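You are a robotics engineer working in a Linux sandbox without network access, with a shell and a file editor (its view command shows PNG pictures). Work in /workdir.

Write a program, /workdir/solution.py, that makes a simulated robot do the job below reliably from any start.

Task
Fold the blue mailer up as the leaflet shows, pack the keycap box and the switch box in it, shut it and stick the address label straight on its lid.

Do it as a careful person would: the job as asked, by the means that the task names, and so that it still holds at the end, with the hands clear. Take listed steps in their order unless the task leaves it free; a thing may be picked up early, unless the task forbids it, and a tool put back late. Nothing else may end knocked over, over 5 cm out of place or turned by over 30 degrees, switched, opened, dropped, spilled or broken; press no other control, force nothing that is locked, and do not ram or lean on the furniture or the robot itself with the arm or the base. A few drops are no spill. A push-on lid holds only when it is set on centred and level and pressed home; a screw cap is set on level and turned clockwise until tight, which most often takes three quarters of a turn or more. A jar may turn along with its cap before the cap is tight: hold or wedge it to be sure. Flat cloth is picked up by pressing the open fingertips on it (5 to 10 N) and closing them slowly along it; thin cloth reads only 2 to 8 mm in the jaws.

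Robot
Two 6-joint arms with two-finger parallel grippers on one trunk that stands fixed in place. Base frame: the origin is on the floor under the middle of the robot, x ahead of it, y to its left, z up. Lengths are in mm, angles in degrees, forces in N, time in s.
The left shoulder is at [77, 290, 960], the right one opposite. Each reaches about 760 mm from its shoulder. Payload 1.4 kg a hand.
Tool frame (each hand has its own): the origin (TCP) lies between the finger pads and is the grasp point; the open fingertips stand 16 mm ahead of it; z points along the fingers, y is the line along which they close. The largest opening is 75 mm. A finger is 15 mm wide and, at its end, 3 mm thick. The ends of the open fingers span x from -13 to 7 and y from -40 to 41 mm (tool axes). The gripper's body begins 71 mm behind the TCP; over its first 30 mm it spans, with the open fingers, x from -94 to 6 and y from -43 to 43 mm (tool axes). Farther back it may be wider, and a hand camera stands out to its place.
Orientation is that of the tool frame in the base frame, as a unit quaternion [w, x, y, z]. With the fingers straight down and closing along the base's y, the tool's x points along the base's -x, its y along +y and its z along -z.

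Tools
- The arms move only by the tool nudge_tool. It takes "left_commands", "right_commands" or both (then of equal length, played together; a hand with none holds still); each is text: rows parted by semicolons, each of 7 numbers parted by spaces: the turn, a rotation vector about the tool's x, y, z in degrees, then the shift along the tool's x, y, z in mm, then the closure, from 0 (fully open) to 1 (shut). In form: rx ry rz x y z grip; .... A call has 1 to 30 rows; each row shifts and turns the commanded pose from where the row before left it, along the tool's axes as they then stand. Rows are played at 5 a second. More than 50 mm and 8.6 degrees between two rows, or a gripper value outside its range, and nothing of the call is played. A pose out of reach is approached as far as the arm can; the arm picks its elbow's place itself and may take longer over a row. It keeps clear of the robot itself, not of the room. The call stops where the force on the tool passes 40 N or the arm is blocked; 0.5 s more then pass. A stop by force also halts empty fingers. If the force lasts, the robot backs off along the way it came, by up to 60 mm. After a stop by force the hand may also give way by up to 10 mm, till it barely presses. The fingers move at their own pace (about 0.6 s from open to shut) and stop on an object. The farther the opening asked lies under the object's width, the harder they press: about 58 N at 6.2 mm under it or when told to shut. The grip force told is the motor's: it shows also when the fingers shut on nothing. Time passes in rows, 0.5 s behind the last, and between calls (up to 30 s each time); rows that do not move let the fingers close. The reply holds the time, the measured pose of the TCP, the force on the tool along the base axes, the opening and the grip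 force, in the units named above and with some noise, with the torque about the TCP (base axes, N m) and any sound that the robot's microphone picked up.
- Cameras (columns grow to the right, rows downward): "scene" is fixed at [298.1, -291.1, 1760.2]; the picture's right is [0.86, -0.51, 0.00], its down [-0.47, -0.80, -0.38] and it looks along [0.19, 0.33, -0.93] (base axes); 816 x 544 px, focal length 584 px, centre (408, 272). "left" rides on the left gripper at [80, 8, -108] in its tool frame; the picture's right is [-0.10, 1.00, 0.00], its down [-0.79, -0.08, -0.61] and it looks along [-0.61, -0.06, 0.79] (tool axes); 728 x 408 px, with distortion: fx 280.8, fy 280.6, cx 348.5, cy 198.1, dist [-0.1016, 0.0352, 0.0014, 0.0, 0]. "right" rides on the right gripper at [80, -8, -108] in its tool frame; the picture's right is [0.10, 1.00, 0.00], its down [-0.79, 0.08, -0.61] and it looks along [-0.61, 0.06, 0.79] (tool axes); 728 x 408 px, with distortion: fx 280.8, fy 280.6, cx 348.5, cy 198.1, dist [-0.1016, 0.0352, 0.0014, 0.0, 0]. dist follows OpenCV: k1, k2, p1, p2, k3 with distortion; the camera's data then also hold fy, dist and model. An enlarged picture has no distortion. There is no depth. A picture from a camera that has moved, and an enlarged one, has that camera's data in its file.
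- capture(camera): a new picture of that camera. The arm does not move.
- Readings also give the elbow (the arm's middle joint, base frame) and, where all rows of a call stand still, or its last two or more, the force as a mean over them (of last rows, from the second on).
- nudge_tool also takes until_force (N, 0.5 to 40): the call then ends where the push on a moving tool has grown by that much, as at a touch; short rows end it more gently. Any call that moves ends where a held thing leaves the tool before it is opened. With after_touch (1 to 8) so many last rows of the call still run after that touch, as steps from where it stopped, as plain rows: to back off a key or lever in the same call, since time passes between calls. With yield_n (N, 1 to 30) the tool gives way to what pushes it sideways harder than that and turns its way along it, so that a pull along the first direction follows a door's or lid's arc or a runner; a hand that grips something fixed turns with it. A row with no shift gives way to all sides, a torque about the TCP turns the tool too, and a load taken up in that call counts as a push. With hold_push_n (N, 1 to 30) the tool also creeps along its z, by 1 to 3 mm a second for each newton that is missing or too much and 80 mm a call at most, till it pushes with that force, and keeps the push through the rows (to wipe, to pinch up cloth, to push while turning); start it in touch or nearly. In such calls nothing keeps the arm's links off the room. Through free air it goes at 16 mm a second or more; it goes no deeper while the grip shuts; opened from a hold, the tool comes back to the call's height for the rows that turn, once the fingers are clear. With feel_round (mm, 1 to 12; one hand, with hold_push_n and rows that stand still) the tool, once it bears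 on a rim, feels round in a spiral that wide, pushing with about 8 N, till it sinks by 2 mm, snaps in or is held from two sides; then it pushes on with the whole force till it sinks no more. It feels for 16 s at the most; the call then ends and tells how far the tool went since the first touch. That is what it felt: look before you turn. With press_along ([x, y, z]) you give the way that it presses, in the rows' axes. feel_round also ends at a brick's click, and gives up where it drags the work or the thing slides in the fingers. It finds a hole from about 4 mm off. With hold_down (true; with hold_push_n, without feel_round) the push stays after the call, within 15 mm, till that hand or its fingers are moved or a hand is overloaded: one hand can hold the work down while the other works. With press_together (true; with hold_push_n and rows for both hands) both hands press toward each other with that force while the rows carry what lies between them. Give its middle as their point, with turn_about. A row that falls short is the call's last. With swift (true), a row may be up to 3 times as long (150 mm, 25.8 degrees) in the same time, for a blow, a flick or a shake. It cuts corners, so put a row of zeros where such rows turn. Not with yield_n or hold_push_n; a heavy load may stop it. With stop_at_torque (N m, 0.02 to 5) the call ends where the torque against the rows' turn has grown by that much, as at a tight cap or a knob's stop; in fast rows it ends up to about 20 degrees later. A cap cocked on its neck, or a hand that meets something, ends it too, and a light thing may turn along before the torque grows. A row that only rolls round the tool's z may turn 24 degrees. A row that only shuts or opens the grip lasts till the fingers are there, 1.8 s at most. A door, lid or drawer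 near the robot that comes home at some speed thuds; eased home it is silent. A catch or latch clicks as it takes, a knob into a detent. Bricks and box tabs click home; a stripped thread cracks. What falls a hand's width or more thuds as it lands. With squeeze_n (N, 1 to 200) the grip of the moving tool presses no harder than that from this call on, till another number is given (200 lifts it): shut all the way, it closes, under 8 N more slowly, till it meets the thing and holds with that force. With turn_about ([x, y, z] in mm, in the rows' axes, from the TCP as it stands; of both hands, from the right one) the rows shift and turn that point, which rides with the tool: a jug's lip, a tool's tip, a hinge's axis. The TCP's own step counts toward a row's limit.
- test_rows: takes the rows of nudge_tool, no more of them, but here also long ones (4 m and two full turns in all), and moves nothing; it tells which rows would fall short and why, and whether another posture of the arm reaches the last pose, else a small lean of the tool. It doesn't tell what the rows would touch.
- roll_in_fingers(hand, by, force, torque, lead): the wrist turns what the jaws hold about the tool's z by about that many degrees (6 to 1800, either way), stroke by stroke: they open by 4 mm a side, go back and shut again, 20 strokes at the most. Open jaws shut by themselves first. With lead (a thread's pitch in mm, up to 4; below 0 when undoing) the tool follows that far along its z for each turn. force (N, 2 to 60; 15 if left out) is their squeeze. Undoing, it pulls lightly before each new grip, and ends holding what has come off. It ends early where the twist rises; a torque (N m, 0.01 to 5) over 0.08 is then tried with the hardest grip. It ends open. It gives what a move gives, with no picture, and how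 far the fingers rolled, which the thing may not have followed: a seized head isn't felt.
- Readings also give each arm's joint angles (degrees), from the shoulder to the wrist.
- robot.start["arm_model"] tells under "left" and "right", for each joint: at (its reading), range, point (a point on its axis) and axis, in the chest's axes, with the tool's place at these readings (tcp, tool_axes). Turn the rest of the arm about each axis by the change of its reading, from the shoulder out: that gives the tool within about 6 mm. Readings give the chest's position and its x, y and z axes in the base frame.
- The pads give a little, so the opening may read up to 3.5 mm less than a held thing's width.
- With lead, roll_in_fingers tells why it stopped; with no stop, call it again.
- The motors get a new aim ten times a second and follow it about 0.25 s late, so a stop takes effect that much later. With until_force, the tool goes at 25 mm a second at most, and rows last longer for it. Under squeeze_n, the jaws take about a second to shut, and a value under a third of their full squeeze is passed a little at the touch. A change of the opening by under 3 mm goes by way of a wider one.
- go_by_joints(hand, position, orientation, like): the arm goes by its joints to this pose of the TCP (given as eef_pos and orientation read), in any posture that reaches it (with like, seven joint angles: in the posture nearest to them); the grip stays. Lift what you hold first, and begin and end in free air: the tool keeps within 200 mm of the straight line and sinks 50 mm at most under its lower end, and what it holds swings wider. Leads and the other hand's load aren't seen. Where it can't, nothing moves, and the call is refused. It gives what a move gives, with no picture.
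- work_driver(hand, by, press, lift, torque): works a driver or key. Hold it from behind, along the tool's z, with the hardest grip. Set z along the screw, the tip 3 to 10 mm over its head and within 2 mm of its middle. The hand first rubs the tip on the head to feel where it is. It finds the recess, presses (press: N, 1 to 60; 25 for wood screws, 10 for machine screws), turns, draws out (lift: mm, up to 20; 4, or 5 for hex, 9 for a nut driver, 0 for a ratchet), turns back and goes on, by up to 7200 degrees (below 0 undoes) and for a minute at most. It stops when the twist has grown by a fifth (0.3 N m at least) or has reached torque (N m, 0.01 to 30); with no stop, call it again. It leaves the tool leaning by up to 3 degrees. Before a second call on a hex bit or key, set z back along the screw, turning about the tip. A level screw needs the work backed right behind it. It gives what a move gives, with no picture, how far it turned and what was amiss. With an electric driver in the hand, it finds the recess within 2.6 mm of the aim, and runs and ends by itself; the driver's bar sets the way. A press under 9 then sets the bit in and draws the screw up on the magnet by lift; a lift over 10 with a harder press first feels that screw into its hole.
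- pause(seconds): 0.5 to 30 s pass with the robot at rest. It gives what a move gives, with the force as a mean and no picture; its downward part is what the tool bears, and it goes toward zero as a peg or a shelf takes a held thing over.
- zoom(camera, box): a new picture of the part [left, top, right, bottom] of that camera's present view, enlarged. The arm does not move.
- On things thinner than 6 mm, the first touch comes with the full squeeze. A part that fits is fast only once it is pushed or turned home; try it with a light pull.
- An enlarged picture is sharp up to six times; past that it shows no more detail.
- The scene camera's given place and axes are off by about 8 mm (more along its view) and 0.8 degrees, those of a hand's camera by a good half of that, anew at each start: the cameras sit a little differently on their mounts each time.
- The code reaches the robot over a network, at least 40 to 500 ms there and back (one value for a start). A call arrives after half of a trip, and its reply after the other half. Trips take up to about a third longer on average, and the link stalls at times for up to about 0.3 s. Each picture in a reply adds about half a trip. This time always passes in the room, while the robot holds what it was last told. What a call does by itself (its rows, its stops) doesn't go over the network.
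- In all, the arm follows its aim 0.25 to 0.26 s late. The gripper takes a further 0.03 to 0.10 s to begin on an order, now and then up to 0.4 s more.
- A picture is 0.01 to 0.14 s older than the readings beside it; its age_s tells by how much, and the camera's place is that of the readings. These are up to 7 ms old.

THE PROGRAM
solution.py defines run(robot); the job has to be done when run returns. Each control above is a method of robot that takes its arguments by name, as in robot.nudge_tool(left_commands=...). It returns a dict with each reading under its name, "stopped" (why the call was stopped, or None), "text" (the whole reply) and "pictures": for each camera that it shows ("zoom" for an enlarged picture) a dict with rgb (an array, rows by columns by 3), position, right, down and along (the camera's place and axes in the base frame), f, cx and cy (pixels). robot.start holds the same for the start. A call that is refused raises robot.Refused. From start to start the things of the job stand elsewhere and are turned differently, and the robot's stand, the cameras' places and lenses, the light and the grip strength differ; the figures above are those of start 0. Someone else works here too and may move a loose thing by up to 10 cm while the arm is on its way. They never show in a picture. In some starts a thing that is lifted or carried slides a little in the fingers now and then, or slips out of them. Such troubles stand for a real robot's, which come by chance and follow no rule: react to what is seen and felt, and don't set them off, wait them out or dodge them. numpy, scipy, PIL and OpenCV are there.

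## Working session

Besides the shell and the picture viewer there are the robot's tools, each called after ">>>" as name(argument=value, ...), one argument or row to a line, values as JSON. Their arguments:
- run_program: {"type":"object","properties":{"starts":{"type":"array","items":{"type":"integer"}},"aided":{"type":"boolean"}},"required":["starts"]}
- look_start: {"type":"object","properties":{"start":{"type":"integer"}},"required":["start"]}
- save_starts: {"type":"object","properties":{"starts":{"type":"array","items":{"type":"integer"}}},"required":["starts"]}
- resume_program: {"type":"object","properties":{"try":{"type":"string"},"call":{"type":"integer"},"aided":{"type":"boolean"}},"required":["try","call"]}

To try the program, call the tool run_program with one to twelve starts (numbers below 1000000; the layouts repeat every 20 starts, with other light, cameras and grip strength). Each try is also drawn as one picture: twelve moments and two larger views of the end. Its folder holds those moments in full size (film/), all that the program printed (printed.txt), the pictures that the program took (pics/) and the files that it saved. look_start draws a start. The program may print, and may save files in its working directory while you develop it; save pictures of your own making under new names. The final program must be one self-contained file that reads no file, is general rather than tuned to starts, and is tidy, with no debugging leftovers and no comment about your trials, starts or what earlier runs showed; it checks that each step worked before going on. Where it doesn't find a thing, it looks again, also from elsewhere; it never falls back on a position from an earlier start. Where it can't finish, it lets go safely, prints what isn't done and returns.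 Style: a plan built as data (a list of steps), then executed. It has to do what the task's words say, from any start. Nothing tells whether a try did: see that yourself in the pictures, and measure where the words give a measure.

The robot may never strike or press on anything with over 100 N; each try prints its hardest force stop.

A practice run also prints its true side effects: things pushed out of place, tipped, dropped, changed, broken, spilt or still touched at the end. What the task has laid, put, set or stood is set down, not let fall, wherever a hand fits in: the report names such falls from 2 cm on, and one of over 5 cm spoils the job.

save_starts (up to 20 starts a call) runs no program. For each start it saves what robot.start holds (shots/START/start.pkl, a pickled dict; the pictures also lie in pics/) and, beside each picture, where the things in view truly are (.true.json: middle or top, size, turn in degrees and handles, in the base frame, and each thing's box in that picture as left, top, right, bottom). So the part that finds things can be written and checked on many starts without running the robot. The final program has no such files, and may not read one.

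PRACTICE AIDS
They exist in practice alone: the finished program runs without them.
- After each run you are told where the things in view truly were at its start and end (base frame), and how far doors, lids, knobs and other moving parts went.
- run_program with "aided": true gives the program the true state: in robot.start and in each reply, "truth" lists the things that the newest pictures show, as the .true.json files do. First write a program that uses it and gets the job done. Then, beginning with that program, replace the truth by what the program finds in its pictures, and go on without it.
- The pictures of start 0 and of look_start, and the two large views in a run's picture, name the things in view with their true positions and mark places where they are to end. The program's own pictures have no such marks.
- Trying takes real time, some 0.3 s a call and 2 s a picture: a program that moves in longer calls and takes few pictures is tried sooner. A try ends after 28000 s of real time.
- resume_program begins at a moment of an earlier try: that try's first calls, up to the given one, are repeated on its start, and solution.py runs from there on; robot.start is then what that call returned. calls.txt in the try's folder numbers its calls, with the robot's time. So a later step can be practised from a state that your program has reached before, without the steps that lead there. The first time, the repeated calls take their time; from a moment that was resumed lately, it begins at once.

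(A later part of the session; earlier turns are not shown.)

```bash
cd /workdir && cat src/strokes.py src/motion.py
```

```text
# ---------------------------------------------------------------- strokes, in the frame of the thing worked on
# They are written for the right hand and the mailer's right half; hand() mirrors them for the left ones.

LABEL_PLACE = (20.0, 2.0)
LID_TOP = 58.0


def mirrored(side, v):
    return np.multiply(v, (-SIGN[side], 1, 1))


def hand(side, point, stance, opening=0.0, finger=0, force=(0, 0, 0)):
    """The aim that puts a fingertip (+1, -1, or 0 for the middle between them) on a point.

    stance: where the camera points (0 to the front, 90 outward), the tilt toward finger +1, the lean toward the camera.
    """
    azimuth, tilt, lean = stance
    camera, across, up = np.array([[sin(azimuth), -cos(azimuth), 0], [cos(azimuth), sin(azimuth), 0], [0, 0, 1]])
    tilted, closing = up * cos(tilt) + across * sin(tilt), across * cos(tilt) - up * sin(tilt)
    x, z = mirrored(side, [camera * cos(lean) - tilted * sin(lean), -tilted * cos(lean) - camera * sin(lean)])
    R = np.c_[x, np.cross(z, x), z]
    return Aim(pose(R, mirrored(side, point - closing * finger * opening / 2) - R @ TIP), opening, mirrored(side, force))


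def on(panel, u, v, angles, off=0.0):
    """Where a point of the flat blank comes to lie; off is its distance from the panel's middle, toward the outer face."""
    return apply(panel_poses(angles)[panel], (u, v, -off))


class Hold:
    """A way to hold the mailer: the hand comes to an aim from an offset, and presses with a force or else grips."""

    def __init__(self, side, aim, outside, force=0.0, brace=0.0):
        self.side, self.aim, self.outside, self.force = side, aim, mirrored(side, outside), force
        self.way = [aim.but(self.outside), aim.but(force=(0, -brace, -force))]


def floor_hold(side):
    return Hold(side, hand(side, (10, 5, 1.5), (90, 0, 0), 70), (0, 0, 62), 6)


def braced_hold(side, stance):
    return Hold(side, hand(side, (60, 22, 2.5), stance), (0, 0, 50), 13, 3)


def flap_hold(side, stance):
    return Hold(side, hand(side, (122, -6, 2.5), stance), (0, 0, 50), 12)


def wall_hold(side, front):
    return Hold(side, wall_grip(side, front, 34), (25, -6, 50))


def lid_hold(side, back, lid):
    return Hold(side, lid_grip(side, back, lid, 40), (75, 5, 30))


def tuck_hold(side, angles):
    tilt = np.clip(90 - angles["back"] - angles["lid"] - angles["tuck"], -35, 0)
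    return Hold(side, hand(side, on("tuck", -25, 213, angles), (90, tilt, 3), 60), 62 * np.array([0, sin(tilt), cos(tilt)]))


def top_hold(side, x=0.0, y=2.0, opening=70.0, force=8.0):
    return Hold(side, hand(side, mirrored(side, (x, y, LID_TOP - 1)), (0, 0, 10), opening), (0, 0, 28), force)


def nip(side, flap, x, tilt, opening=0.0, force=13.0):
    """One fingertip presses on the card behind a flap's crease, the other is beyond its edge; the hand tilts about the first."""
    inward, behind = {"front": (1, 12), "tuck": (-1, 14)}[flap]
    point = (x, PANELS[flap][1][1] + inward * behind, 1.5)
    return hand(side, point, (90, inward * tilt, 0), opening or 64, inward).but(opening=opening, force=-force * Z)


def nip_landing(side, flap, x):
    down = nip(side, flap, x, -3, JAWS)
    return [down.but(z * Z) for z in (55, 6, 1)] + [down, down]


def nip_levering(side, flap, x, tilt):
    return [nip(side, flap, x, t) for t in [-3] * 6 + list(np.linspace(0, tilt, 12)) + [tilt] * 4]


def front_push(side, lean, now):
    """One finger comes down before the front wall's raised edge and pushes it up and over."""
    def at_edge(angle, force=(0, 0, 0), gap=0.0, up=0.0):
        height = 56.6 * sin(angle) - min(56.6 * sin(now), 14)
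        return hand(side, (-22, -50.5 - 56.6 * cos(angle) - gap, height + 5 * sin(lean) + up), (90, -9, lean), JAWS, -1, force)

    way = [at_edge(now, gap=10, up=45), at_edge(now, gap=10)] + [at_edge(now, (0, 3.5, 0))] * 2
    way += [at_edge(angle, (0, 4, 0.5)) for angle in np.linspace(now, max(now, 60), 4)]
    return way + [hand(side, on("front", -22, -94, {"front": angle}, 1.5), (90, -8 - angle / 10, lean), opening, -1,
                       force * np.array([0, sin(angle), cos(angle)]))
                  for angle, opening, force in ((80, 50, 3.5), (95, 36, 3.5), (115, 24, 3.5), (135, 24, 3.5), (155, 24, 4.5))]


def lid_arc(side, lean):
    """The jaws hold the tuck flap's foot and lead it round the back wall's crease, pulling the lid straight."""
    way = []
    for angle, tilt, pull in ((0, 18, 0), (10, 18, 0), (25, 18, 0), (45, 18, 0), (60, 18, 0.5), (75, 18, 0.5), (92, 18, 0.5),
                              (105, 18, 1), (120, 28, 1), (130, 33, 1.2), (140, 37, 1.5), (150, 40, 1.5)):
        outward, onward = np.array([[0, cos(angle), sin(angle)], [0, -sin(angle), cos(angle)]])
        point = (-25, 50.5 - 8 * sin(tilt), 8 * cos(tilt)) + 154.2 * outward
        way.append(hand(side, point, (90, -tilt, lean), force=(pull * outward + onward) * (angle > 0)))
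    return way


def wall_grip(side, front, opening=0.0):
    return hand(side, on("front", 42, -80.5, {"front": front}), (90, front - 90, 30), opening)


def lid_grip(side, back, lid=0.0, opening=0.0):
    return hand(side, on("lid", 56, 160, {"back": back, "lid": lid}), (90, 90 - back - lid, 57), opening)


def side_grip(side, height, opening=0.0, force=0.0):
    return hand(side, (76.5, 16, height), (0, 0, 47), opening, 0, (0, 0, -force))


def side_lifted(side):
    """The pose of the mailer that lifts the flap on one side."""
    return pose(p=(0, 0, 3)) @ hinge((80.25 * SIGN[side], 0, 0), (0, SIGN[side], 0), 10)


def ear_sweep(side, wall, angle):
    """A fingertip's way round an ear's crease, from outside."""
    ear, way = f"right {wall} ear", []
    for turn in (-25, 0, 25, 50, 75, 100, 125, 158):
        share = max(turn, 0) / 158
        if wall == "back":
            v, angles, stance = 65, {wall: angle + 3 * (turn > 0) * max(cos(turn), -0.3)}, (0, 48 + 10 * share, 30 + 5 * share)
        else:
            v, angles, stance = -65, {wall: angle}, (0, 48 + 4 * share, 20 - 8 * share)
        point, inward = (on(ear, 109, v, {**angles, ear: turn}, off) for off in (4, 3))
        way.append(hand(side, point, stance, force=1.2 * (turn > 0) * (inward - point)))
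    return [way[0].but(mirrored(side, (35, 0, 30)))] + way


def under_flap(side):
    return [hand(side, apply(side_lifted("right"), (x, -5, z)), (0, 52, 20)) for x, z in ((222, -8), (215, -27), (178, -24), (178, -10))]


def flap_roll(side):
    """One fingertip leads the flap up, over the ears and down inside, while the other comes to back the outer wall."""
    way = []
    for outer, over, tilt, span in ((40, 0, 52, 0), (60, 0, 48, 0), (78, 0, 42, 0), (90, 0, 40, 10), (90, 25, 36, 30),
                                    (90, 50, 32, 42), (90, 75, 28, None), (90, 100, 24, None), (90, 125, 18, None),
                                    (90, 150, 10, None), (90, 170, 3, None)):
        top = min(0.7 * over, 90)
        point = on("right inner", 179, -8, {"right outer": outer, "right top": top, "right inner": over - top}, 2.5)
        span = (82.5 - point[0]) / cos(tilt) if span is None else span
        way.append(hand(side, point, (0, tilt, 15 + outer / 4), span, -1))
    return way + [side_grip(side, 21, 22).but(mirrored(side, (-4, 0, 0)))]


def wing_sweep(side):
    way = [hand(side, on("lid", u, 158, {"back": 90}, -ahead), (90, 0, 62), 48, -1)
           for u, ahead in ((102, -14), (102, 2), (97, 19), (85, 30), (70, 32), (56, 27), (48, 18))]
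    return [way[0].but(mirrored(side, (35, 0, 10)))] + way


def wing_grip(side, opening, lid=0.0):
    return hand(side, on("lid", 46, 158, {"back": 90, "lid": lid}, 2), (90, -lid, 62), opening, 1)


def tuck_sweep(side, lid):
    way = [hand(side, on("tuck", 15, 241.7, {"back": 90, "lid": lid, "tuck": tuck}, 2.5), (90, 10 - lid + tuck / 5, 25), 56, -1)
           for tuck in (-22, 15, 45, 75, 100, 113)]
    return [way[0].but((0, 0, 40))] + way


def on_lid(side, lid, tilt, opening, force=0.0):
    return hand(side, on("lid", 15, 167.7, {"back": 90, "lid": lid}, 1.5), (90, tilt, 25), opening, 1, (0, 0, -force))


def over_tuck(side, lid, tuck):
    """One fingertip on the lid and the other on the tuck flap, which they keep bent."""
    angles = {"tuck": tuck}
    return on_lid(side, lid, 90 - lid - tuck / 2, np.linalg.norm(on("tuck", 0, 241.7, angles, 1.5) - on("lid", 0, 167.7, angles, 1.5)))


def lid_closing(side):
    return ([over_tuck(side, lid, 120) for lid in (35, 50, 60, 70)]
            + [on_lid(side, *state) for state in ((71, -20, 45), (74, 0, 55), (90, 10, 70), (92, 10, 70, 6))])


def box_grip(side, lean, opening=0.0):
    return hand(side, (0, 2, 6), (0, 0, lean), opening)


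def box_lowering(side, lean):
    place = hand(side, (26, 3, 8), (0, 0, lean))
    return [place.but((0, -8, 85)), place.but((0, -2, 50)), place.but((0, 0, 4)), place.but(force=(0, 0, -4))]


def label_grip(side, stance, y, z, opening=0.0):
    """The lower fingertip at a point under the label's middle line."""
    return hand(side, (0, y, z), stance, opening, -1)


def label_scoop(side, stance):
    return [label_grip(side, stance, *state) for state in ((-62, -14, 40), (-25, -14, 40), (-25, 2, 26))]


def label_hold(side):
    return Hold(side, hand(side, (5, 12, LID_TOP - 0.5), (110, 0, 40), 22).but((*LABEL_PLACE, 0)), (10, 0, 30), 5)


# ---------------------------------------------------------------- moving the arms

STIFFNESS = np.radians([80, 80, 80, 10, 10, 10])    # N m per degree of lag
JAWS = 75.0
TIP = np.array([0.5, 0, 16.0])


def yielding(side, q, force):
    """How far the joints trail their aim while the fingertips put a force on the world."""
    T, at, along = forward(side, q)
    return (cross(along, T[..., :3, :] @ (*TIP, 1) - at) * force).sum(-1).T / 1000 / STIFFNESS


class Trouble(Exception):
    """A step didn't come out as it should."""


class NoRoom(Trouble):
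    def __str__(self):
        return "there is no room on the table for this"


class Aim:
    """A true tool pose, the opening of the jaws and the force that the fingertips are to put on the world."""

    def __init__(self, T, opening=0.0, force=(0, 0, 0)):
        self.T, self.opening, self.force = T, opening, np.asarray(force, float)

    def toward(self, other, s):
        return Aim(blend(self.T, other.T, s), (1 - s) * self.opening + s * other.opening,
                   (1 - s) * self.force + s * other.force)

    def but(self, shift=(0, 0, 0), opening=None, force=(0, 0, 0)):
        return Aim(pose(p=shift) @ self.T, self.opening if opening is None else opening, force)

    def back(self, distance):
        return Aim(self.T @ pose(p=(0, 0, -distance)), self.opening)

    def placed(self, frame):
        return Aim(frame @ self.T, self.opening, frame[:3, :3] @ self.force)


class Arm:
    """One arm: its last reading and aim, the pose that its motors were told, its load and the frame it works in."""

    def __init__(self, side, reply):
        self.side, self.load, self.frame = side, NO_LOAD, np.eye(4)
        self.read(reply)
        self.aim = Aim(read_pose(reply, side), self.opening)
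        self.halt(reply)

    def halt(self, reply):
        """After a stop, the motors are told to stay where the arm is."""
        self.told, self.aim = read_pose(reply, self.side), self.aim.but()
        self.wanted, self.sense, self.trim = self.q, np.zeros(6), np.zeros(6)

    def read(self, reply):
        self.q = inverse(self.side, read_pose(reply, self.side))[0]
        self.opening = reply[self.side + "_grip_width"]

    def row(self, aim, q):
        """The next row, led ahead of the joint readings q by what friction and the aim's force will take."""
        self.sense = np.clip(self.sense + (q - self.wanted) / 0.12, -1, 1)
        friction = np.array([0.25, 0.2, 0.5, 0.5, 0.53, 0.47]) + (0, 0.06, 0, 0, 0, 0) * np.abs(gravity_torque(self.side, q))
        lead = q + self.sense * friction + self.trim + yielding(self.side, q, aim.force)
        told = forward(self.side, np.clip(lead, JOINT_RANGE[:, 0] + (3, 3, 22, 3, 3, 3), JOINT_RANGE[:, 1] - 3))[0]
        step = inv(self.told) @ told
        self.told, self.aim, self.wanted = told, aim, q
        return [*rotvec(step[:3, :3]), *step[:3, 3], np.clip(1 - aim.opening / JAWS, 0, 1)]


class Body:
    """Both arms, moved along true poses."""

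    def __init__(self, robot):
        self.robot, self.belief = robot, Belief()
        self.arms = {side: Arm(side, robot.start) for side in SIGN}
        self.lenses = {name: View(name, picture) for name, picture in robot.start["pictures"].items()}
        self.gains = {name: white_balance(lens) for name, lens in self.lenses.items()}
        self.mounts = {side: inv(self.arms[side].told) @ self.lenses[side].told for side in SIGN}
        self.clicks = 0

    def tool(self, side):
        return self.belief.tool(side, self.arms[side].q)

    def take(self, reply):
        for arm in self.arms.values():
            arm.read(reply)
        self.clicks += "click" in reply["text"]

    def reset(self, side, T):
        """Go to a pose as it is read, which also makes the motors' aim known."""
        arm = self.arms[side]
        x, y, z, w = Rotation.from_matrix(T[:3, :3]).as_quat()
        self.take(self.robot.go_by_joints(hand=side, position=T[:3, 3].tolist(), orientation=[w, x, y, z]))
        arm.told, arm.wanted, arm.sense = T, inverse(side, T)[0], np.zeros(6)
        arm.aim = Aim(self.belief.tool(side, arm.wanted), arm.aim.opening)

    def steps(self, side, aims, speed, by_joints):
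        """The aims and joint readings, one for each row, along a way."""
        arm, out = self.arms[side], []
        last = Aim(self.belief.tool(side, arm.wanted), arm.aim.opening, arm.aim.force)
        last_q = arm.wanted
        for aim in aims:
            q = self.belief.joints(side, aim.T)
            D = inv(last.T) @ aim.T
            effort = max(np.linalg.norm(D[:3, 3]), 4 * np.linalg.norm(rotvec(D[:3, :3])), 4 * np.abs(q - last_q).max())
            count = int(max(effort / (0.2 * speed), np.linalg.norm(aim.force - last.force) / 5,
                            abs(aim.opening - last.opening) / min(25, 0.4 * speed))) + 1
            for s in np.arange(1, count + 1) / count:
                between = last.toward(aim, s)
                out.append((between, last_q + s * (q - last_q) if by_joints else self.belief.joints(side, between.T)))
            last, last_q = aim, q
        return out

    def play(self, side, steps, **options):
        """Send the rows. Card that folds between the jaws can end a call as if it had slipped; the rest is then sent anew."""
        arm = self.arms[side]
        while steps:
            rows = np.array([arm.row(*step) for step in steps[:30]])
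            swift = np.linalg.norm(rows[:, :3], axis=1).max() > 8.5 or np.linalg.norm(rows[:, 3:6], axis=1).max() > 49
            text = "; ".join(" ".join(f"{v:.4f}" for v in row) for row in rows)
            reply = self.robot.nudge_tool(swift=bool(swift), **{side + "_commands": text}, **options)
            self.take(reply)
            why = reply["stopped"] or ("out of reach" if "short by" in reply["text"] else "")
            if why:
                arm.halt(reply)
                if "left the tool" not in why:
                    arm.aim = Aim(self.tool(side), arm.aim.opening)
                    raise Trouble(f"the {side} arm was stopped ({why})")
            row = re.search(r"row (\d+)", why)
            steps = steps[int(row.group(1)) if row else 30:]

    def move(self, side, aims, speed, by_joints=False):
        self.play(side, self.steps(side, aims, speed, by_joints))

    def balls(self, side, aim=None):
        aim = aim or self.arms[side].aim
        return arm_balls(side, inverse(side, aim.T)[0], aim.opening, self.arms[side].load)

    def travel(self, side, aim, blocks, speed=300.0):
        """Take a hand to an aim through free air, round the blocks and the other arm."""
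        now = self.arms[side].aim
        if inverse(side, aim.T)[1] < -2 or clearance(self.balls(side, aim), [TABLE] + TRUNK, self.balls(OTHER[side])) < 0:
            raise Trouble(f"the {side} hand can't get there")
        way = route(side, inverse(side, now.T)[0], inverse(side, aim.T)[0], {now.opening, aim.opening},
                    self.arms[side].load, [TABLE] + TRUNK + blocks, self.balls(OTHER[side]))
        if way is None:
            raise Trouble(f"there is no clear way for the {side} hand")
        stops = [Aim(forward(side, q)[0], aim.opening) for q in way[:-1] for _ in range(2)]
        self.move(side, stops + [aim], speed, by_joints=True)

    def settle(self, side, within=1.0):
        """Take out what friction has left between a free hand and its aim."""
        arm = self.arms[side]
        q = self.belief.joints(side, arm.aim.T)
        for _ in range(3):
            if np.linalg.norm(apply(self.tool(side), TIP) - apply(arm.aim.T, TIP)) < within:
                break
            short = np.sign(q - arm.q) == np.sign(arm.sense)
            arm.trim = np.clip(np.where(short, arm.trim + (q - arm.q), 0), -1, 1)
            arm.wanted = arm.q
            self.play(side, [(arm.aim, q)])
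        arm.trim = np.zeros(6)

    def picture(self, name, points=None, margin=0.0):
        """A new picture in which the arms are marked; with points, enlarged to hold them and a margin."""
        if points is None:
            picture = self.robot.capture(camera=name)["pictures"][name]
        else:
            lens = self.lenses[name]
            camera = self.camera(lens) if name == "scene" else self.tool(name) @ self.mounts[name]
            points = np.concatenate([np.add(points, shift) for shift in np.r_[np.eye(3), -np.eye(3)] * margin])
            pixels = lens.project(apply(inv(camera), points))
            half = lens.size / 2 * np.clip((np.ptp(pixels, axis=0) / lens.size).max(), 1 / 6, 1)
            middle = np.clip((pixels.min(0) + pixels.max(0)) / 2, half, lens.size - half)
            box = [int(round(v)) for v in (*(middle - half), *(middle + half))]
            picture = self.robot.zoom(camera=name, box=box)["pictures"]["zoom"]
        view = View(name, picture, None if name == "scene" else self.arms[name].q, self.gains[name])
        for side, arm in self.arms.items():
            balls = shading_balls(side, inverse(side, self.tool(side))[0], arm.opening)
            view.cover(apply(inv(self.camera(view)), balls[:, :3]), balls[:, 3])
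        return view

    def camera(self, view):
        return self.belief.camera(view)()

    def see_fingertips(self, side):
        """Learn how the hand's camera sits from where it sees the open fingertips, with the blank behind them."""
        arm, mount = self.arms[side], self.mounts[side]
        frame = [(x, y, z) for x, z in ((20, 25), (-5, -15)) for y in (-58, 58)]
        view = self.picture(side, apply(self.tool(side), frame))
        tips = np.array([(5.6, s * (arm.opening / 2 + 1.0), 15.7) for s in (-1, 1)])
        guesses, behind = (view.project(apply(inv(mount), tips - (0, 0, back))) for back in (0, 20))
        found = [find_fingertip(view, guess, unit(guess - root)) for guess, root in zip(guesses, behind)]

        def miss(x):
            return (view.project(apply(inv(mount @ twist(self.belief.get(side + " mount", x))), tips)) - found).ravel()

        return all(tip is not None for tip in found) and self.belief.observe(miss, 0.15 * view.focal[0] / 150)

    def wait(self, seconds):
        self.take(self.robot.pause(seconds=seconds))
```

```bash
cd /workdir && cat src/kin.py src/model.py src/belief.py
```

```text
import collections
import itertools
import re

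import numpy as np
import cv2
from scipy import ndimage
from scipy.spatial.distance import cdist
from scipy.spatial.transform import Rotation

# ---------------------------------------------------------------- poses

def sin(degrees):
    return np.sin(np.radians(degrees))


def cos(degrees):
    return np.cos(np.radians(degrees))


def unit(v):
    v = np.asarray(v, float)
    return v / np.linalg.norm(v)


def rot(rotvec_deg):
    return cv2.Rodrigues(np.radians(np.asarray(rotvec_deg, float)))[0]


def rotvec(R):
    return np.degrees(Rotation.from_matrix(R).as_rotvec())


def cross(a, b):
    return a[..., (1, 2, 0)] * b[..., (2, 0, 1)] - a[..., (2, 0, 1)] * b[..., (1, 2, 0)]


def pose(R=np.eye(3), p=(0, 0, 0)):
    T = np.zeros(R.shape[:-2] + (4, 4))
    T[..., :3, :3], T[..., :3, 3], T[..., 3, 3] = R, p, 1
    return T


def inv(T):
    return pose(T[:3, :3].T, -T[:3, :3].T @ T[:3, 3])


def apply(T, points):
    """Points as one pose, or each of a stack of poses, places them."""
    return np.asarray(points, float) @ T[..., :3, :3].swapaxes(-1, -2) + (T[:, None, :3, 3] if T.ndim > 2 else T[:3, 3])


def hinge(point, axis, degrees):
    """The turn about a line, as a pose."""
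    R = rot(np.asarray(axis, float) * degrees)
    return pose(R, np.asarray(point, float) - R @ point)


def blend(A, B, s):
    turn = rot(s * rotvec(A[:3, :3].T @ B[:3, :3]))
    return pose(A[:3, :3] @ turn, (1 - s) * A[:3, 3] + s * B[:3, 3])


def wrap(degrees, period=360.0):
    return (degrees + period / 2) % period - period / 2


# ---------------------------------------------------------------- arm kinematics

SIGN = {"left": 1, "right": -1}
OTHER = {"left": "right", "right": "left"}
JOINT_RANGE = np.array([[-148, 173], [-88, 118], [2, 175], [-88, 88], [2, 178], [-118, 118]], float)
FOOT = {side: np.array([60.0, 300 * s, 960]) for side, s in SIGN.items()}
X, Y, Z = np.eye(3)


def forward(side, q):
    """The tool pose, the joint points and the joint axes at joint angles q, or at each of a stack of them."""
    s = SIGN[side]
    swing, shoulder, elbow, wrist, yaw, roll = np.radians(q).T[..., None]
    out = np.cos(swing) * X - s * np.sin(swing) * Y
    across = cross(Z, out)
    pitches = np.array([shoulder, shoulder + elbow, shoulder + elbow + wrist])
    ahead, below = np.sin(pitches) * out + np.cos(pitches) * Z, np.cos(pitches) * out - np.sin(pitches) * Z
    at = np.cumsum([FOOT[side] + 0 * out, 20 * out, 264 * ahead[0], 245 * ahead[1] - 60 * below[1], 74 * ahead[2], 0 * out], 0)
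    z = np.sin(yaw) * ahead[2] - s * np.cos(yaw) * across
    x = np.cos(roll) * below[2] - s * np.sin(roll) * cross(z, below[2])
    along = np.array([0 * out - s * Z, across, across, across, -s * below[2], -s * z])
    return pose(np.stack([x, cross(z, x), z], -1), at[4] + 44 * x + 166.3 * z), at, along


def inverse(side, T):
    """Joint angles for a tool pose, and the least room to a joint's limit in degrees (below 0: out of reach)."""
    s = SIGN[side]
    x, z = T[..., :3, 0], T[..., :3, 2]
    wrist = T[..., :3, 3] - 44 * x - 166.3 * z - FOOT[side]
    bearing = np.arctan2(wrist[..., 1], wrist[..., 0])
    out = np.cos(bearing)[..., None] * X + np.sin(bearing)[..., None] * Y
    pitch = np.arctan2((z * out).sum(-1), z[..., 2]) % (2 * np.pi)
    r, h = (wrist * out).sum(-1) - 20 - 74 * np.sin(pitch), wrist[..., 2] - 74 * np.cos(pitch)
    upper, fore, kink = 264.0, np.hypot(60, 245), np.arctan2(60, 245)
    cosine = (r * r + h * h - upper ** 2 - fore ** 2) / (2 * upper * fore)
    bend = np.arccos(cosine.clip(-1, 1))
    shoulder = np.arctan2(r, h) - np.arctan2(fore * np.sin(bend), upper + fore * np.cos(bend))
    below = np.cos(pitch)[..., None] * out - np.sin(pitch)[..., None] * Z
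    roll = np.arctan2((cross(below, x) * z).sum(-1), (below * x).sum(-1))
    yaw = np.arccos((s * cross(z, out)[..., 2]).clip(-1, 1))
    q = np.degrees([-s * bearing, shoulder, bend + kink, pitch - shoulder - bend - kink, yaw, -s * roll]).T
    stretch = np.degrees(bend) - 12 - 100 * np.maximum(cosine - 1, 0)
    return q, np.minimum(stretch, range_room(q))


def range_room(q):
    return np.minimum(q - JOINT_RANGE[:, 0], JOINT_RANGE[:, 1] - q).min(-1)


def read_pose(reply, side):
    w, x, y, z = reply[side + "_orientation"]
    return pose(Rotation.from_quat([x, y, z, w]).as_matrix(), reply[side + "_eef_pos"])


# ---------------------------------------------------------------- the mailer's cut
# Mailer frame: origin in the middle of the floor panel, x to the right, y to the back, z up.

CARD = 2.9


def both_halves(right_half):
    return right_half + [(-x, y) for x, y in right_half[::-1]]


def make_panels():
    """name: (parent, hinge point, hinge axis, outline), all as in the flat blank."""
    notch = [(10.5 * np.sin(a), -107.1 + 10.5 * np.cos(a)) for a in np.radians([12, 38, 64, 90])]
    corner = [(43.2 + 21 * np.cos(a), 233.7 + 21 * np.sin(a)) for a in np.radians([0, 22.5, 45, 67.5, 90])]
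    panels = {
        "floor": (None, None, None, both_halves([(80.25, -50.5), (80.25, 50.5)])),
        "front": ("floor", (0, -50.5, 0), (-1, 0, 0), both_halves(notch + [(76.85, -107.1), (76.85, -50.5)])),
        "back": ("floor", (0, 50.5, 0), (1, 0, 0), both_halves([(76.85, 50.5), (76.85, 107.3)])),
        "lid": ("back", (0, 107.3, 0), (1, 0, 0), both_halves([(69.3, 107.3), (69.3, 204.7)])),
        "tuck": ("lid", (0, 204.7, 0), (1, 0, 0), both_halves([(64.2, 204.7)] + corner)),
    }
    ear = [(76.85, 53.4), (118.6, 53.4), (122.6, 57.5), (122.6, 88.6), (97.5, 103.2), (76.85, 104.4)]
    sided = {
        "front ear": ("front", 76.85, [(x, -y) for x, y in ear[::-1]]),
        "back ear": ("back", 76.85, ear),
        "wing": ("lid", 69.1, [(69.1, 109.5), (76.8, 110.6), (82.4, 113.1), (91.5, 119.2), (100, 127.5),
                               (110.3, 140.5), (116, 150.4), (116, 180.9), (69.1, 197.8)]),
        "outer": ("floor", 80.25, [(80.25, -50.5), (85, -51.9), (137.3, -51.9), (137.3, 51.9), (85, 51.9), (80.25, 50.5)]),
        "top": ("outer", 137.3, [(137.3, -47.7), (144.05, -47.7), (144.05, 47.7), (137.3, 47.7)]),
        "inner": ("top", 144.05, [(144.05, -47.7), (197.9, -44.5), (197.9, -10.3), (200.9, -7.7),
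                                  (200.9, 7.7), (197.9, 10.3), (197.9, 44.5), (144.05, 47.7)]),
    }
    for side, s in (("left", -1), ("right", 1)):
        for name, (parent, x, outline) in sided.items():
            parent = f"{side} {parent}" if parent in sided else parent
            panels[f"{side} {name}"] = (parent, (s * x, 0, 0), (0, -s, 0), [(s * u, v) for u, v in outline[::s]])
    return panels


PANELS = make_panels()
CREASES = [name for name in PANELS if name != "floor"]


def panel_poses(angles):
    """For each panel, the pose that takes its flat points to their folded place."""
    poses = {}
    for name, (parent, point, axis, _) in PANELS.items():
        poses[name] = poses[parent] @ hinge(point, axis, angles.get(name, 0.0)) if parent else np.eye(4)
    return poses


def draw_blank():
    """A map of the flat blank in cells of half a millimetre; each holds its panel's number."""
    cells = np.full((1200, 1200), 255, np.uint8)
    for number, panel in enumerate(PANELS.values()):
        cv2.fillPoly(cells, [np.round(np.array(panel[3]) * 2 + 600).astype(np.int32)], number)
    return cells


BLANK = draw_blank()


def panel_at(points):
    cells = np.clip(points[..., :2] * 2 + 600.5, 0, 1199).astype(int)
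    return BLANK[cells[..., 1], cells[..., 0]]


def edge_samples(outline, step=5.0):
    """Pairs of points on both faces along an anticlockwise outline, the edge's direction, and whether it is a cut."""
    points, tangents = [], []
    for a, b in zip(np.array(outline), np.roll(outline, -1, axis=0)):
        count = max(1, round(np.linalg.norm(b - a) / step))
        for s in (np.arange(count) + 0.5) / count:
            for z in (-CARD / 2, CARD / 2):
                points.append([*(a + s * (b - a)), z])
                tangents.append([*unit(b - a), 0])
    return np.array(points), np.array(tangents), panel_at(points + np.cross(tangents, (0, 0, 1))) == 255


EDGES = {name: edge_samples(panel[3]) for name, panel in PANELS.items()}


def card_points(angles):
    """Points spread along all edges of the mailer."""
    return np.concatenate([apply(P, EDGES[name][0][::6]) for name, P in panel_poses(angles).items()])


# ---------------------------------------------------------------- what is known of the robot and the mailer

LINK_MASSES = (1.2, 0.9, 0.45, 0.4, 0.6)


def gravity_torque(side, q):
    T, at, along = forward(side, q)
    places = np.array([(at[1] + at[2]) / 2, (at[2] + at[3]) / 2, (at[3] + at[4]) / 2, at[4], apply(T, (-44, 0, -90))])
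    moments = cross(places - at[:, None], np.outer(LINK_MASSES, -9.81e-3 * Z)) @ along[..., None]
    return np.triu(moments[..., 0], -1).sum(1)


USUAL_TORQUE = gravity_torque("left", (30, 30, 90, 50, 90, 0))


class Belief:
    """A Kalman filter over the errors of the arms and cameras, the mailer's place and its creases' angles."""

    def __init__(self):
        blocks = {"scene": ([0] * 6, [9, 9, 12, 0.8, 0.8, 0.8]), "mailer": ([0] * 3, [30, 30, 6])}
        blocks.update({name: ([0], [0.05]) for name in CREASES})
        for side in SIGN:
            blocks[side + " offset"] = ([0] * 6, [1.2, 1.2, 1.2, 2, 2, 2])
            blocks[side + " sag"] = ([0, 0.05, 0.25, 0.2, 0, 0], [0.01, 0.1, 0.2, 0.5, 0.5, 0.01])
            blocks[side + " base"] = ([0] * 6, [5, 5, 4, 0.4, 0.4, 0.1])
            blocks[side + " mount"] = ([0] * 6, [4, 4, 6, 0.4, 0.4, 0.4])
        ends = np.cumsum([len(mean) for mean, _ in blocks.values()])
        self.index = {name: np.arange(end - len(blocks[name][0]), end) for name, end in zip(blocks, ends)}
        self.x = np.concatenate([mean for mean, _ in blocks.values()]).astype(float)
        self.P = np.diag(np.concatenate([spread for _, spread in blocks.values()]) ** 2)

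    def get(self, name, x=None):
        return (self.x if x is None else x)[self.index[name]]

    def expect(self, name, mean, spread):
        """Forget what was known of a block and put this guess in its place."""
        i = self.index[name]
        self.x[i] = mean
        self.P[i, :] = self.P[:, i] = 0
        self.P[i, i] = np.square(spread)

    def loosen(self, name, spread):
        i = self.index[name]
        self.P[i, i] += np.square(spread)

    def spread(self, name):
        return np.sqrt(self.P[self.index[name], self.index[name]])

    def mailer(self, x=None):
        return standing(self.get("mailer", x))

    def angles(self, x=None):
        return {name: self.get(name, x)[0] for name in CREASES}

    def base(self, side, x=None):
        foot = pose(p=FOOT[side])
        return foot @ twist(self.get(side + " base", x)) @ inv(foot)

    def bend(self, side, torque, x=None):
        return self.get(side + " offset", x) + self.get(side + " sag", x) * torque

    def tool(self, side, q, x=None, torque=None):
        """The true tool pose at the joint readings q."""
        torque = gravity_torque(side, q) if torque is None else torque
        return self.base(side, x) @ forward(side, q + self.bend(side, torque, x))[0]

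    def joints(self, side, T):
        """The joint readings at which the tool truly is at T."""
        q = inverse(side, inv(self.base(side)) @ T)[0]
        return q - self.bend(side, gravity_torque(side, q))

    def camera(self, view):
        """A function from the state to the true pose of the camera that took a picture."""
        name, q = view.name, view.q
        if name == "scene":
            return lambda x=None: view.told @ twist(self.get("scene", x))
        mount, torque = inv(forward(name, q)[0]) @ view.told, gravity_torque(name, q)
        return lambda x=None: self.tool(name, q, x, torque) @ mount @ twist(self.get(name + " mount", x))

    def jacobian(self, measure):
        here = measure(self.x)
        return np.stack([(measure(self.x + 0.01 * e) - here) / 0.01 for e in np.eye(len(self.x))], 1)

    def observe(self, miss, noise):
        """Take in that miss(state) is zero but for noise; False if that is too unlikely."""
        H, off = self.jacobian(miss), miss(self.x)
        sureness = np.linalg.inv(H @ self.P @ H.T + np.eye(len(H)) * noise ** 2)
        if off @ sureness @ off > 16:
            return False
        gain = self.P @ H.T @ sureness
        self.x, self.P = self.x - gain @ off, self.P - gain @ H @ self.P
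        return True

    def see_mailer(self, view):
        """Fit the mailer to a picture. The fit is taken in, and True is given, if enough of its edges were found."""
        camera = self.camera(view)
        T = inv(camera()) @ self.mailer()
        loose = [crease for crease in CREASES if self.spread(crease) > 0.3]
        creases = np.array([self.index[crease][0] for crease in loose], int)

        def measure(x):
            D = inv(T) @ inv(camera(x)) @ self.mailer(x)
            return np.r_[D[:3, 3], rotvec(D[:3, :3]), (x - self.x)[creases]]

        H = self.jacobian(measure)
        play = [0.2] * 3 + [0.1] * 3 if view.name == "scene" else [0.6] * 3 + [0.2] * 3
        S = H @ self.P @ H.T + np.diag(np.square(play + [0.02] * len(loose)))
        L, angles = np.linalg.cholesky(S), self.angles()

        def model(u):
            y = L @ u
            return T @ twist(y), {**angles, **dict(zip(loose, self.x[creases] + y[6:]))}

        doubt = 2.5 * np.sqrt(np.diag(S)).max() * view.focal[0] / np.linalg.norm(T[:3, 3])
        reaches = [reach for reach in (60, 36, 22, 14) if reach < 1.5 * doubt] + [8, 5, 3]
        u, cov, self.fits = fit_outline(view, model, len(S), reaches)
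        if self.fits.sum() < max(30, 0.5 * len(self.fits)):
            return False
        gain = self.P @ H.T @ np.linalg.inv(S)
        self.x = self.x + gain @ L @ u
        self.P = self.P - gain @ (S - L @ cov @ L.T) @ gain.T
        self.P = (self.P + self.P.T) / 2
        return True
```

```bash
cd /workdir && cat src/room.py tmp/dev.py mk sum show tmp/r.py; cat tmp/ed.py
```

```text
# ---------------------------------------------------------------- keeping clear

class Block:
    """A box-shaped thing: the pose of its middle and its size."""

    def __init__(self, T, size):
        self.T, self.size = T, np.asarray(size, float)

    def distance(self, points):
        x, y, z = (np.abs((points - self.T[:3, 3]) @ self.T[:3, :3]) - self.size / 2).T
        outside = np.sqrt(np.maximum(x, 0) ** 2 + np.maximum(y, 0) ** 2 + np.maximum(z, 0) ** 2)
        return (outside + np.minimum(np.maximum(np.maximum(x, y), z), 0)).T

    def balls(self):
        """Balls that cover a flat block."""
        x, y = self.size[:2] / 2 - 7
        return np.array([(*apply(self.T, (u, v, 0)), 13.0) for u in np.linspace(-x, x, 3) for v in np.linspace(-y, y, 5)])


TABLE = Block(pose(p=(500, 0, TABLE_Z - 100)), (2000, 2000, 200))
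TRUNK = [Block(pose(p=(0, 0, 840)), (322, 800, 120)), Block(pose(p=(-40, 0, 1300)), (90, 90, 900))]


class Clutter:
    """The table's top, and all on it that isn't bare wood, as high as one picture allows it to be."""

    HALF, CELL, LAYERS = 85, 8.0, 32

    def __init__(self, view, camera, known):
        self.frame = standing(WORKSPACE, 0)
        planes = [inv(camera) @ self.frame @ pose(p=(0, 0, layer * self.CELL)) for layer in range(self.LAYERS)]
        image, shown = plan_view(view, planes[0], self.HALF, self.CELL)
        wood = cv2.morphologyEx((is_wood(image) & (chroma(image)[0] < -0.3) & shown).astype(np.uint8), cv2.MORPH_OPEN, np.ones((3, 3)))
        _, blobs, stats, _ = cv2.connectedComponentsWithStats(wood)
        top = np.zeros_like(wood)
        bare = cv2.findNonZero(wood * (stats[blobs, cv2.CC_STAT_AREA] > 100)).reshape(-1, 2)
        cv2.fillConvexPoly(top, cv2.convexHull(np.int32(np.r_[bare, self.cells(np.concatenate(known))[:0:-1].T + 0.5])), 1)
        self.inland = (ndimage.distance_transform_edt(top) - ndimage.distance_transform_edt(1 - top)) * self.CELL
        for points in known:
            outline = cv2.convexHull(np.int32(view.project(apply(inv(camera), points))))
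            cv2.drawContours(view.open, [outline], 0, 0, -1)
            cv2.drawContours(view.open, [outline], 0, 0, 9)
        layers = [plan_view(view, plane, self.HALF, self.CELL) for plane in planes]
        filled = np.logical_and.accumulate([~is_wood(image) & (shown | (layer > 0)) for layer, (image, shown) in enumerate(layers)])
        self.gaps = (ndimage.distance_transform_edt(~(filled & (self.inland > 20))) - 0.5) * self.CELL

    def cells(self, points):
        return np.moveaxis(apply(inv(self.frame), points)[..., ::-1] / self.CELL + (0, self.HALF, self.HALF), -1, 0)

    def distance(self, points):
        above = np.maximum(points[..., 2] - TABLE_Z - self.LAYERS * self.CELL, 0)
        return ndimage.map_coordinates(self.gaps, self.cells(points), order=1, mode="nearest") + above

    def support(self, points):
        """How far inside the table's edge points lie."""
        return ndimage.map_coordinates(self.inland, self.cells(points)[1:], order=1, mode="nearest")


def panel_blocks(T, angles):
    blocks = []
    for name, P in panel_poses(angles).items():
        low, high = np.min(PANELS[name][3], 0), np.max(PANELS[name][3], 0)
        blocks.append(Block(T @ P @ pose(p=(*(low + high) / 2, 0)), (*(high - low), CARD)))
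    return blocks


def make_hand():
    """Balls that fill the hand: x, y, z, radius, and the way they move as the jaws open."""
    finger = [(2, -6, 2, 2), (10, -14, 2, 3), (19, -22, 2.5, 4), (28, -30, 3.3, 4), (37, -38, 5, 4), (47, -47, 7.5, 4), (64, -88, 11.5, 5)]
    balls = [(x, s * r, 16 - back, r, s) for back, end, r, count in finger for x in np.linspace(end + r, 6 - r, count) for s in (-1, 1)]
    balls += [(x, y, z, 14, 0) for x in (-82, -57, -31, -6) for y in (-31, 0, 31) for z in (-72, -90)]
    balls += [(x, 0, -104, 10, 0) for x in (20, 40, 60)] + [(81, 0, -109, 21, 0)] + [(-44, 0, z, 31, 0) for z in (-115, -140, -166)]
    return np.array(balls, float)


HAND = make_hand()
BULKY = (HAND[:, 4] == 0).sum() + 10    # so many of an arm's last balls are not in its fingers
NO_LOAD = np.zeros((0, 4))


def arm_balls(side, q, opening, load=NO_LOAD):
    """The balls (x, y, z, radius) that fill a hand, its load, its wrist and its forearm."""
    T, at, along = forward(side, q)
    fore, out = (at[3] - at[2]) / 252, along[4] * SIGN[side]
    hand_balls = apply(T, np.concatenate([load[:, :3], HAND[:, :3] + HAND[:, 4:] * Y * opening / 2]))
    wrist = [at[3], at[4] + 61 * out, at[3] + 0.18 * (at[4] - at[3]) + 36 * out]
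    backward = 0.14 * cross(fore, along[2]) - fore
    middles = np.concatenate([hand_balls, np.stack(wrist + [at[3] + back * backward for back in range(40, 221, 30)], -2)], -2)
    radii = np.concatenate([load[:, 3], HAND[:, 3], [54, 37, 34] + [35] * 7])
    return np.concatenate([middles, radii[:, None] + 0 * middles[..., :1]], -1)


def shading_balls(side, q, opening):
    """Balls that cover all of an arm, as a camera sees it."""
    at = forward(side, q)[1]
    links = [(*(a + s * (b - a)), r) for a, b, r in ((at[1], at[2], 62), (at[2], at[3], 50)) for s in np.linspace(0, 1, 6)]
    return np.r_[arm_balls(side, q, opening) + (0, 0, 0, 5), links]


def shaded(eye, points, balls):
    """Whether balls hide each point from an eye."""
    rays, middles = points - eye, balls[:, :3] - eye
    along = rays @ middles.T / np.linalg.norm(rays, axis=1, keepdims=True)
    return ((middles ** 2).sum(1) - along ** 2 < balls[:, 3] ** 2).any(1)


def clearance(balls, blocks, other=None):
    """The least gap from an arm's balls to the blocks and to the other arm's balls."""
    middles, radii = balls[..., :3], balls[..., 3]
    gaps = [(block.distance(middles) - radii).min(-1) for block in blocks]
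    if other is not None:
        gaps.append(((cdist(middles.reshape(-1, 3), other[:, :3]) - other[:, 3]).min(-1).reshape(radii.shape) - radii).min(-1) - 10)
    return np.min(gaps, 0)


def arm_gap(balls, others):
    """The least gap between two arms, but for their fingers."""
    a, b = balls[..., -BULKY:, :3], others[..., -BULKY:, :3]
    squares = (a * a).sum(-1)[..., None] + (b * b).sum(-1)[..., None, :] - 2 * a @ b.swapaxes(-1, -2)
    return (np.sqrt(np.abs(squares)) - balls[..., -BULKY:, 3:] - others[..., None, -BULKY:, 3]).min((-1, -2))


def route(side, start, end, openings, load, blocks, other):
    """Joint angles to pass on a clear way from start to end; None if no such way is found."""
    gap = lambda q: min(clearance(arm_balls(side, q, opening, load), blocks, other) for opening in openings)
    least = min(gap(start), gap(end), 18) - 3

    def clear(a, b):
        way = np.linspace(a, b, int(np.abs(b - a).max() / 2.5) + 2)
        return all(clearance(arm_balls(side, way, opening, load), blocks, other).min() > least for opening in openings)

    if clear(start, end):
        return [end]
    random = np.random.default_rng(0)
    trees = [[start]], [[end]]
    for attempt in range(400):
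        grown, far = trees[attempt % 2], trees[1 - attempt % 2]
        branch, spread = grown[random.integers(len(grown))], min(25 + attempt, 90)
        T = blend(forward(side, branch[-1])[0], forward(side, far[0][0])[0], max(0, random.uniform(-0.5, 0.6)))
        shift = spread * (random.normal(size=3) * 0.8 + (-0.2, 0.5 * SIGN[side], 0.9))
        q, margin = inverse(side, pose(p=shift) @ T @ pose(rot(random.normal(size=3) * spread / 8)))
        if margin < 5 or gap(q) < least + 8 or not clear(branch[-1], q):
            continue
        grown.append(branch + [q])
        for meeting in sorted(far, key=lambda way: np.abs(way[-1] - q).max() + 15 * len(way))[:3]:
            if clear(q, meeting[-1]):
                return (grown[-1] + meeting[::-1])[::1 - 2 * (attempt % 2)][1:]
    return None

# ---- development helpers
import pickle,time,os,sys,traceback
np.set_printoptions(suppress=True,linewidth=200,precision=1)
cv2.setNumThreads(1)
_out=open('log.txt','w');L,R='left','right'
def say(*a): print(*a,file=_out,flush=True)
SHORT={'front wall':'front','back wall':'back','lid':'lid','tuck flap':'tuck'}
for _s in SIGN:
    for _a,_b in [('front ear','front ear'),('back ear','back ear'),('lid wing','wing'),('outer wall','outer'),('wall top','top'),('inner wall','inner')]: SHORT[f'{_s} {_a}']=f'{_s} {_b}'
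def abbr(n): return ''.join(w[0] for w in n.split()).upper() if ' ' in n else n
class Spy:
    def __init__(self,robot,n=0):
        self.r=robot;self.n=n;self.start=self.reply=robot.start;self.Refused=robot.Refused;self.t=0;self.fresh={}
    def __getattr__(self,k):
        f=getattr(self.r,k)
        def g(**kw):
            self.n+=1
            r=self.reply=f(**kw);self.t=r.get('t',self.t)
            if r.get('pictures'): self.fresh={t['name']:t for t in r.get('truth',[])}
            odd=[l for l in r['text'].splitlines() if k in('nudge_tool','go_by_joints','pause') and not l.startswith(('t:','left_','right_','chest','left joints allow','right joints allow','stops so far'))]
            if odd: say('   !',self.n,odd)
            return r
        return g
    def angles(self):
        A={SHORT[n[12:]]:t['now'] for n,t in self.fresh.items() if n[12:] in SHORT};m=self.fresh.get('blue mailer')
        for n,t in self.fresh.items():
            if n.endswith(' ear') and m and n.split()[3] not in A:
                s,w=n.split()[2:4];v=rot((0,0,-m['yaw']))@t['axis']*SIGN[s]*(1 if w=='back' else -1);A[w]=np.degrees(np.arctan2(v[2],v[1]*(1 if w=='back' else -1)))
        return A
def ints(v): return ','.join(f'{x:.0f}' for x in v)
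def cmp(b,label=''):
    m=b.robot.fresh.get('blue mailer');A=b.robot.angles();B=b.belief;last=b.__dict__.setdefault('shown',{})
    e=f"err {ints(B.get('mailer')-(*m['centre'][:2],m['yaw']))}"+(f" TILT {m['tilt']}" if m['tilt']>1 else '') if m else ''
    show=[k for k,v in B.angles().items() if abs(v-last.get(k,0))>2.5 or abs(A.get(k,v)-v)>3.5]
    say(' ',b.robot.n,label,ints(B.get('mailer')),e,' '.join(f'{abbr(k)}={b.angle(k):.0f}'+(f'/{A[k]:.0f}' if k in A else '') for k in show));last.update({k:b.angle(k) for k in show})
def hpeek(b,side,label='',w=80):
    b.picture(side,apply(b.tool(side),[(x,y,z) for x,z in((25,30),(-15,-15)) for y in(-w,w)]));cmp(b,f'hpeek {label} w={b.arms[side].opening}')
def peek(b,label=''): b.picture('scene',b.card(),40);cmp(b,f'peek {label}')
def where(b,side,label=''):
    a=b.arms[side];M=inv(a.frame)
    say('    ',side,label,'aim',ints(apply(M@a.aim.T,TIP)),'is',ints(apply(M@b.tool(side),TIP)),'lag',inverse(side,a.told)[0]-a.q,'w',a.opening,'F',ints(b.robot.reply.get(side+'_wrist_force',[])))
CLS={k:globals()[k] for k in('Block','Clutter','Job','Arm','Aim','Belief','View')}
def dump(o):
    if type(o).__name__ in CLS: return ('@',type(o).__name__,{k:dump(v) for k,v in o.__dict__.items() if k not in('robot','rgb','open')})
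    if isinstance(o,dict): return {k:dump(v) for k,v in o.items()}
    if isinstance(o,list): return [dump(v) for v in o]
    return o.astype(np.float32) if isinstance(o,np.ndarray) and o.size>20000 else o
def undump(o):
    if isinstance(o,tuple) and len(o)==3 and isinstance(o[0],str) and o[0]=='@':
        c=CLS[o[1]];x=c.__new__(c);x.__dict__.update({k:undump(v) for k,v in o[2].items()});return x
    if isinstance(o,dict): return {k:undump(v) for k,v in o.items()}
    if isinstance(o,list): return [undump(v) for v in o]
    return o
import gzip
def save(b,name):
    with gzip.open(f'ck_{name}.pkl','wb',1) as f: pickle.dump((b.robot.n,dump(b)),f)
    r=b.robot.reply
    open(f'ck_{name}.key','w').write(repr([float(b.robot.t),*[float(v) for a in b.arms.values() for v in a.q]]))
def auto(robot):
    import glob
    r=robot.start
    if 'left_eef_pos' not in r: r=robot.pause(seconds=0.5);extra=1
    else: extra=0
    q=np.concatenate([inverse(s,read_pose(r,s))[0] for s in SIGN])
    d,k=min((round(np.abs(np.array(eval(open(k).read()))[1:]-q).max(),1),k) for k in glob.glob('/workdir/runs/*/ck_*.key') if not FROM or int(k.split('ck_')[1][:-4]) in FROM)
    run,name=k.split('/')[-2],int(k.split('ck_')[1][:-4]);b=load(robot,run,name);b.robot.n+=extra;b.robot.t=r['t']
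    if d>0.3: say('BAD MATCH',d,k)
    return b,name
FROM=()
def load(robot,run,name):
    n,d=pickle.load(gzip.open(f'/workdir/runs/{run}/ck_{name}.pkl'));b=undump(d);b.robot=Spy(robot,n);return b
_pics=open('looks.pkl','wb')
def _wrap():
    look,picture,pinch,best=Bench.look,Body.picture,Bench.pinch,Bench.best_site
    def look2(b,name,*a,**k):
        r=look(b,name,*a,**k);f=b.belief.fits;cmp(b,f"{name[0]}{'' if r else ' UNSEEN'} {f.sum()}/{len(f)}");return r
    def picture2(b,*a,**k):
        v=picture(b,*a,**k);pickle.dump(dict(n=b.robot.n,view=dump(v),gain=b.gains[v.name],open=cv2.imencode('.png',v.open)[1],belief=dump(b.belief),truth=b.robot.fresh,tools={s:b.tool(s) for s in SIGN}),_pics);_pics.flush();return v
    def pinch2(b,side,*a):
        w=pinch(b,side,*a)
        if PINCH: where(b,side,f'pinch {b.robot.n}')
        return w
    def best2(b,*a,**k):
        r=best(b,*a,**k)
        if r and sys._getframe(2).f_code.co_name=='carry' or r and r[1]<-3 and sys._getframe(2).f_code.co_name=='bring': say('   site',ints(r[0]),round(r[1]))
        return r
    Bench.look,Body.picture,Bench.pinch,Bench.best_site=look2,picture2,pinch2,best2
    ch=Job.choose
    def ch2(b,*a,**k): r=ch(b,*a,**k);say('   chose',str(r).replace(' ','').replace('np.float64',''));return r
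    Job.choose=ch2
_wrap();PINCH=1
def steps(b,first=0,last=99,tries=1):
    for i,(name,f,args) in list(enumerate(PLAN))[first:last+1]:
        say(f'## {i} {name} call {b.robot.n} t {b.robot.t} cpu {time.process_time():.0f}')
        if i>3: save(b,i)
        for k in range(tries):
            try:
                if k: b.recover()
                f(b,*args);break
            except Exception as e: say('TROUBLE',i,repr(e),[f'{x.name}:{x.line[:40]}' for x in traceback.extract_tb(e.__traceback__)[1:4]])
        else: peek(b,'failed');return
    say(f'## {i+1} DONE call {b.robot.n} t {b.robot.t} cpu {time.process_time():.0f}');save(b,i+1)
def trace(b,side,l,*names):
    b.picture(side);m=b.robot.fresh.get('blue mailer',dict(centre=[0]*3,yaw=0,tilt=0));a=b.arms[side];M=inv(a.frame);w=a.opening;A=b.robot.angles()
    say('  ',b.robot.n,l,'aim',ints(apply(M@a.aim.T,TIP)),'is',ints(apply(M@b.tool(side),TIP)),'w',w,*[f'{abbr(n)}={A.get(n,-99):.0f}' for n in names],ints(m['centre']),m['yaw'],m['tilt'])
def stepwise(test,*names):
    st=Bench.stroke
    def st2(b,side,aims,speed=80.):
        if test(side,aims,speed):
            for i,a in enumerate(aims): st(b,side,[a],speed);trace(b,side,i,*names)
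        else: st(b,side,aims,speed)
    Bench.stroke=st2
#!/bin/bash
cd /workdir; (for f in $(cat src/ORDER); do cat src/$f; done; cat tmp/dev.py "$@") > solution.py; python3 -m py_compile solution.py; date
#!/bin/bash
cd /workdir; n=${B:-$(ls runs | tail -1 | cut -c1-3)}; date
for d in runs/${n}_*; do echo "${d#runs/}: $(grep '^##' $d/log.txt | tail -1)"; grep -E 'TROUBLE|^   !' $d/log.txt | grep -v "heard: click'\]\|left the tool" | cut -c1-${W:-230} | sed 's/^ */      /'; done
#!/bin/bash
# show logs of the newest batch (or batch $B), from step $1 on, for starts $2...
cd /workdir; n=${B:-$(ls runs | tail -1 | cut -c1-3)}; from=$1; shift; date
for d in $(if [ $# = 0 ]; then ls -d runs/${n}_*; else for s in "$@"; do echo runs/${n}_start$s; done; fi); do echo "=== $d"; sed -n "/^## $from /,/^## ${TO:-99} /p" $d/log.txt | grep -Ev "${SKIP:-XXXX}" | cut -c1-${W:-200}; done

def run(robot):
    b,i=auto(robot);side='right'
    def tr(l):
        b.picture(side);A=b.robot.angles();a=b.arms[side];say(l,ints(apply(inv(a.frame)@b.tool(side),TIP)),[A.get(k) for k in('front','left outer','right outer','left front ear','right front ear')],b.robot.fresh['blue mailer']['centre'])
    st=Bench.stroke
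    def st2(b,s,aims,speed=80.):
        if speed!=50: return st(b,s,aims,speed)
        st(b,s,aims[:10],speed);tr('to95')
        st(b,s,aims[10:11],speed);tr('to115')
        if b.robot.angles()['front']<76:
            for f in(3,5,7):
                st(b,s,[hand(s,on('front',-22,-98,{'front':85},1.5),(90,-12,28),40,-1,(0,f,.5))],50);tr(f)
        raise Trouble('stop')
    Bench.stroke=st2
    steps(b,i,i)
def sub(f,a,b,new):
    f='/workdir/src/'+f+'.py';s=open(f).read();i=s.index(a);j=s.index(b,i) if b else len(s);open(f,'w').write(s[:i]+new+s[j:])
def rep(f,a,b):
    f='/workdir/src/'+f+'.py';s=open(f).read();assert a in s,a;open(f,'w').write(s.replace(a,b))
```

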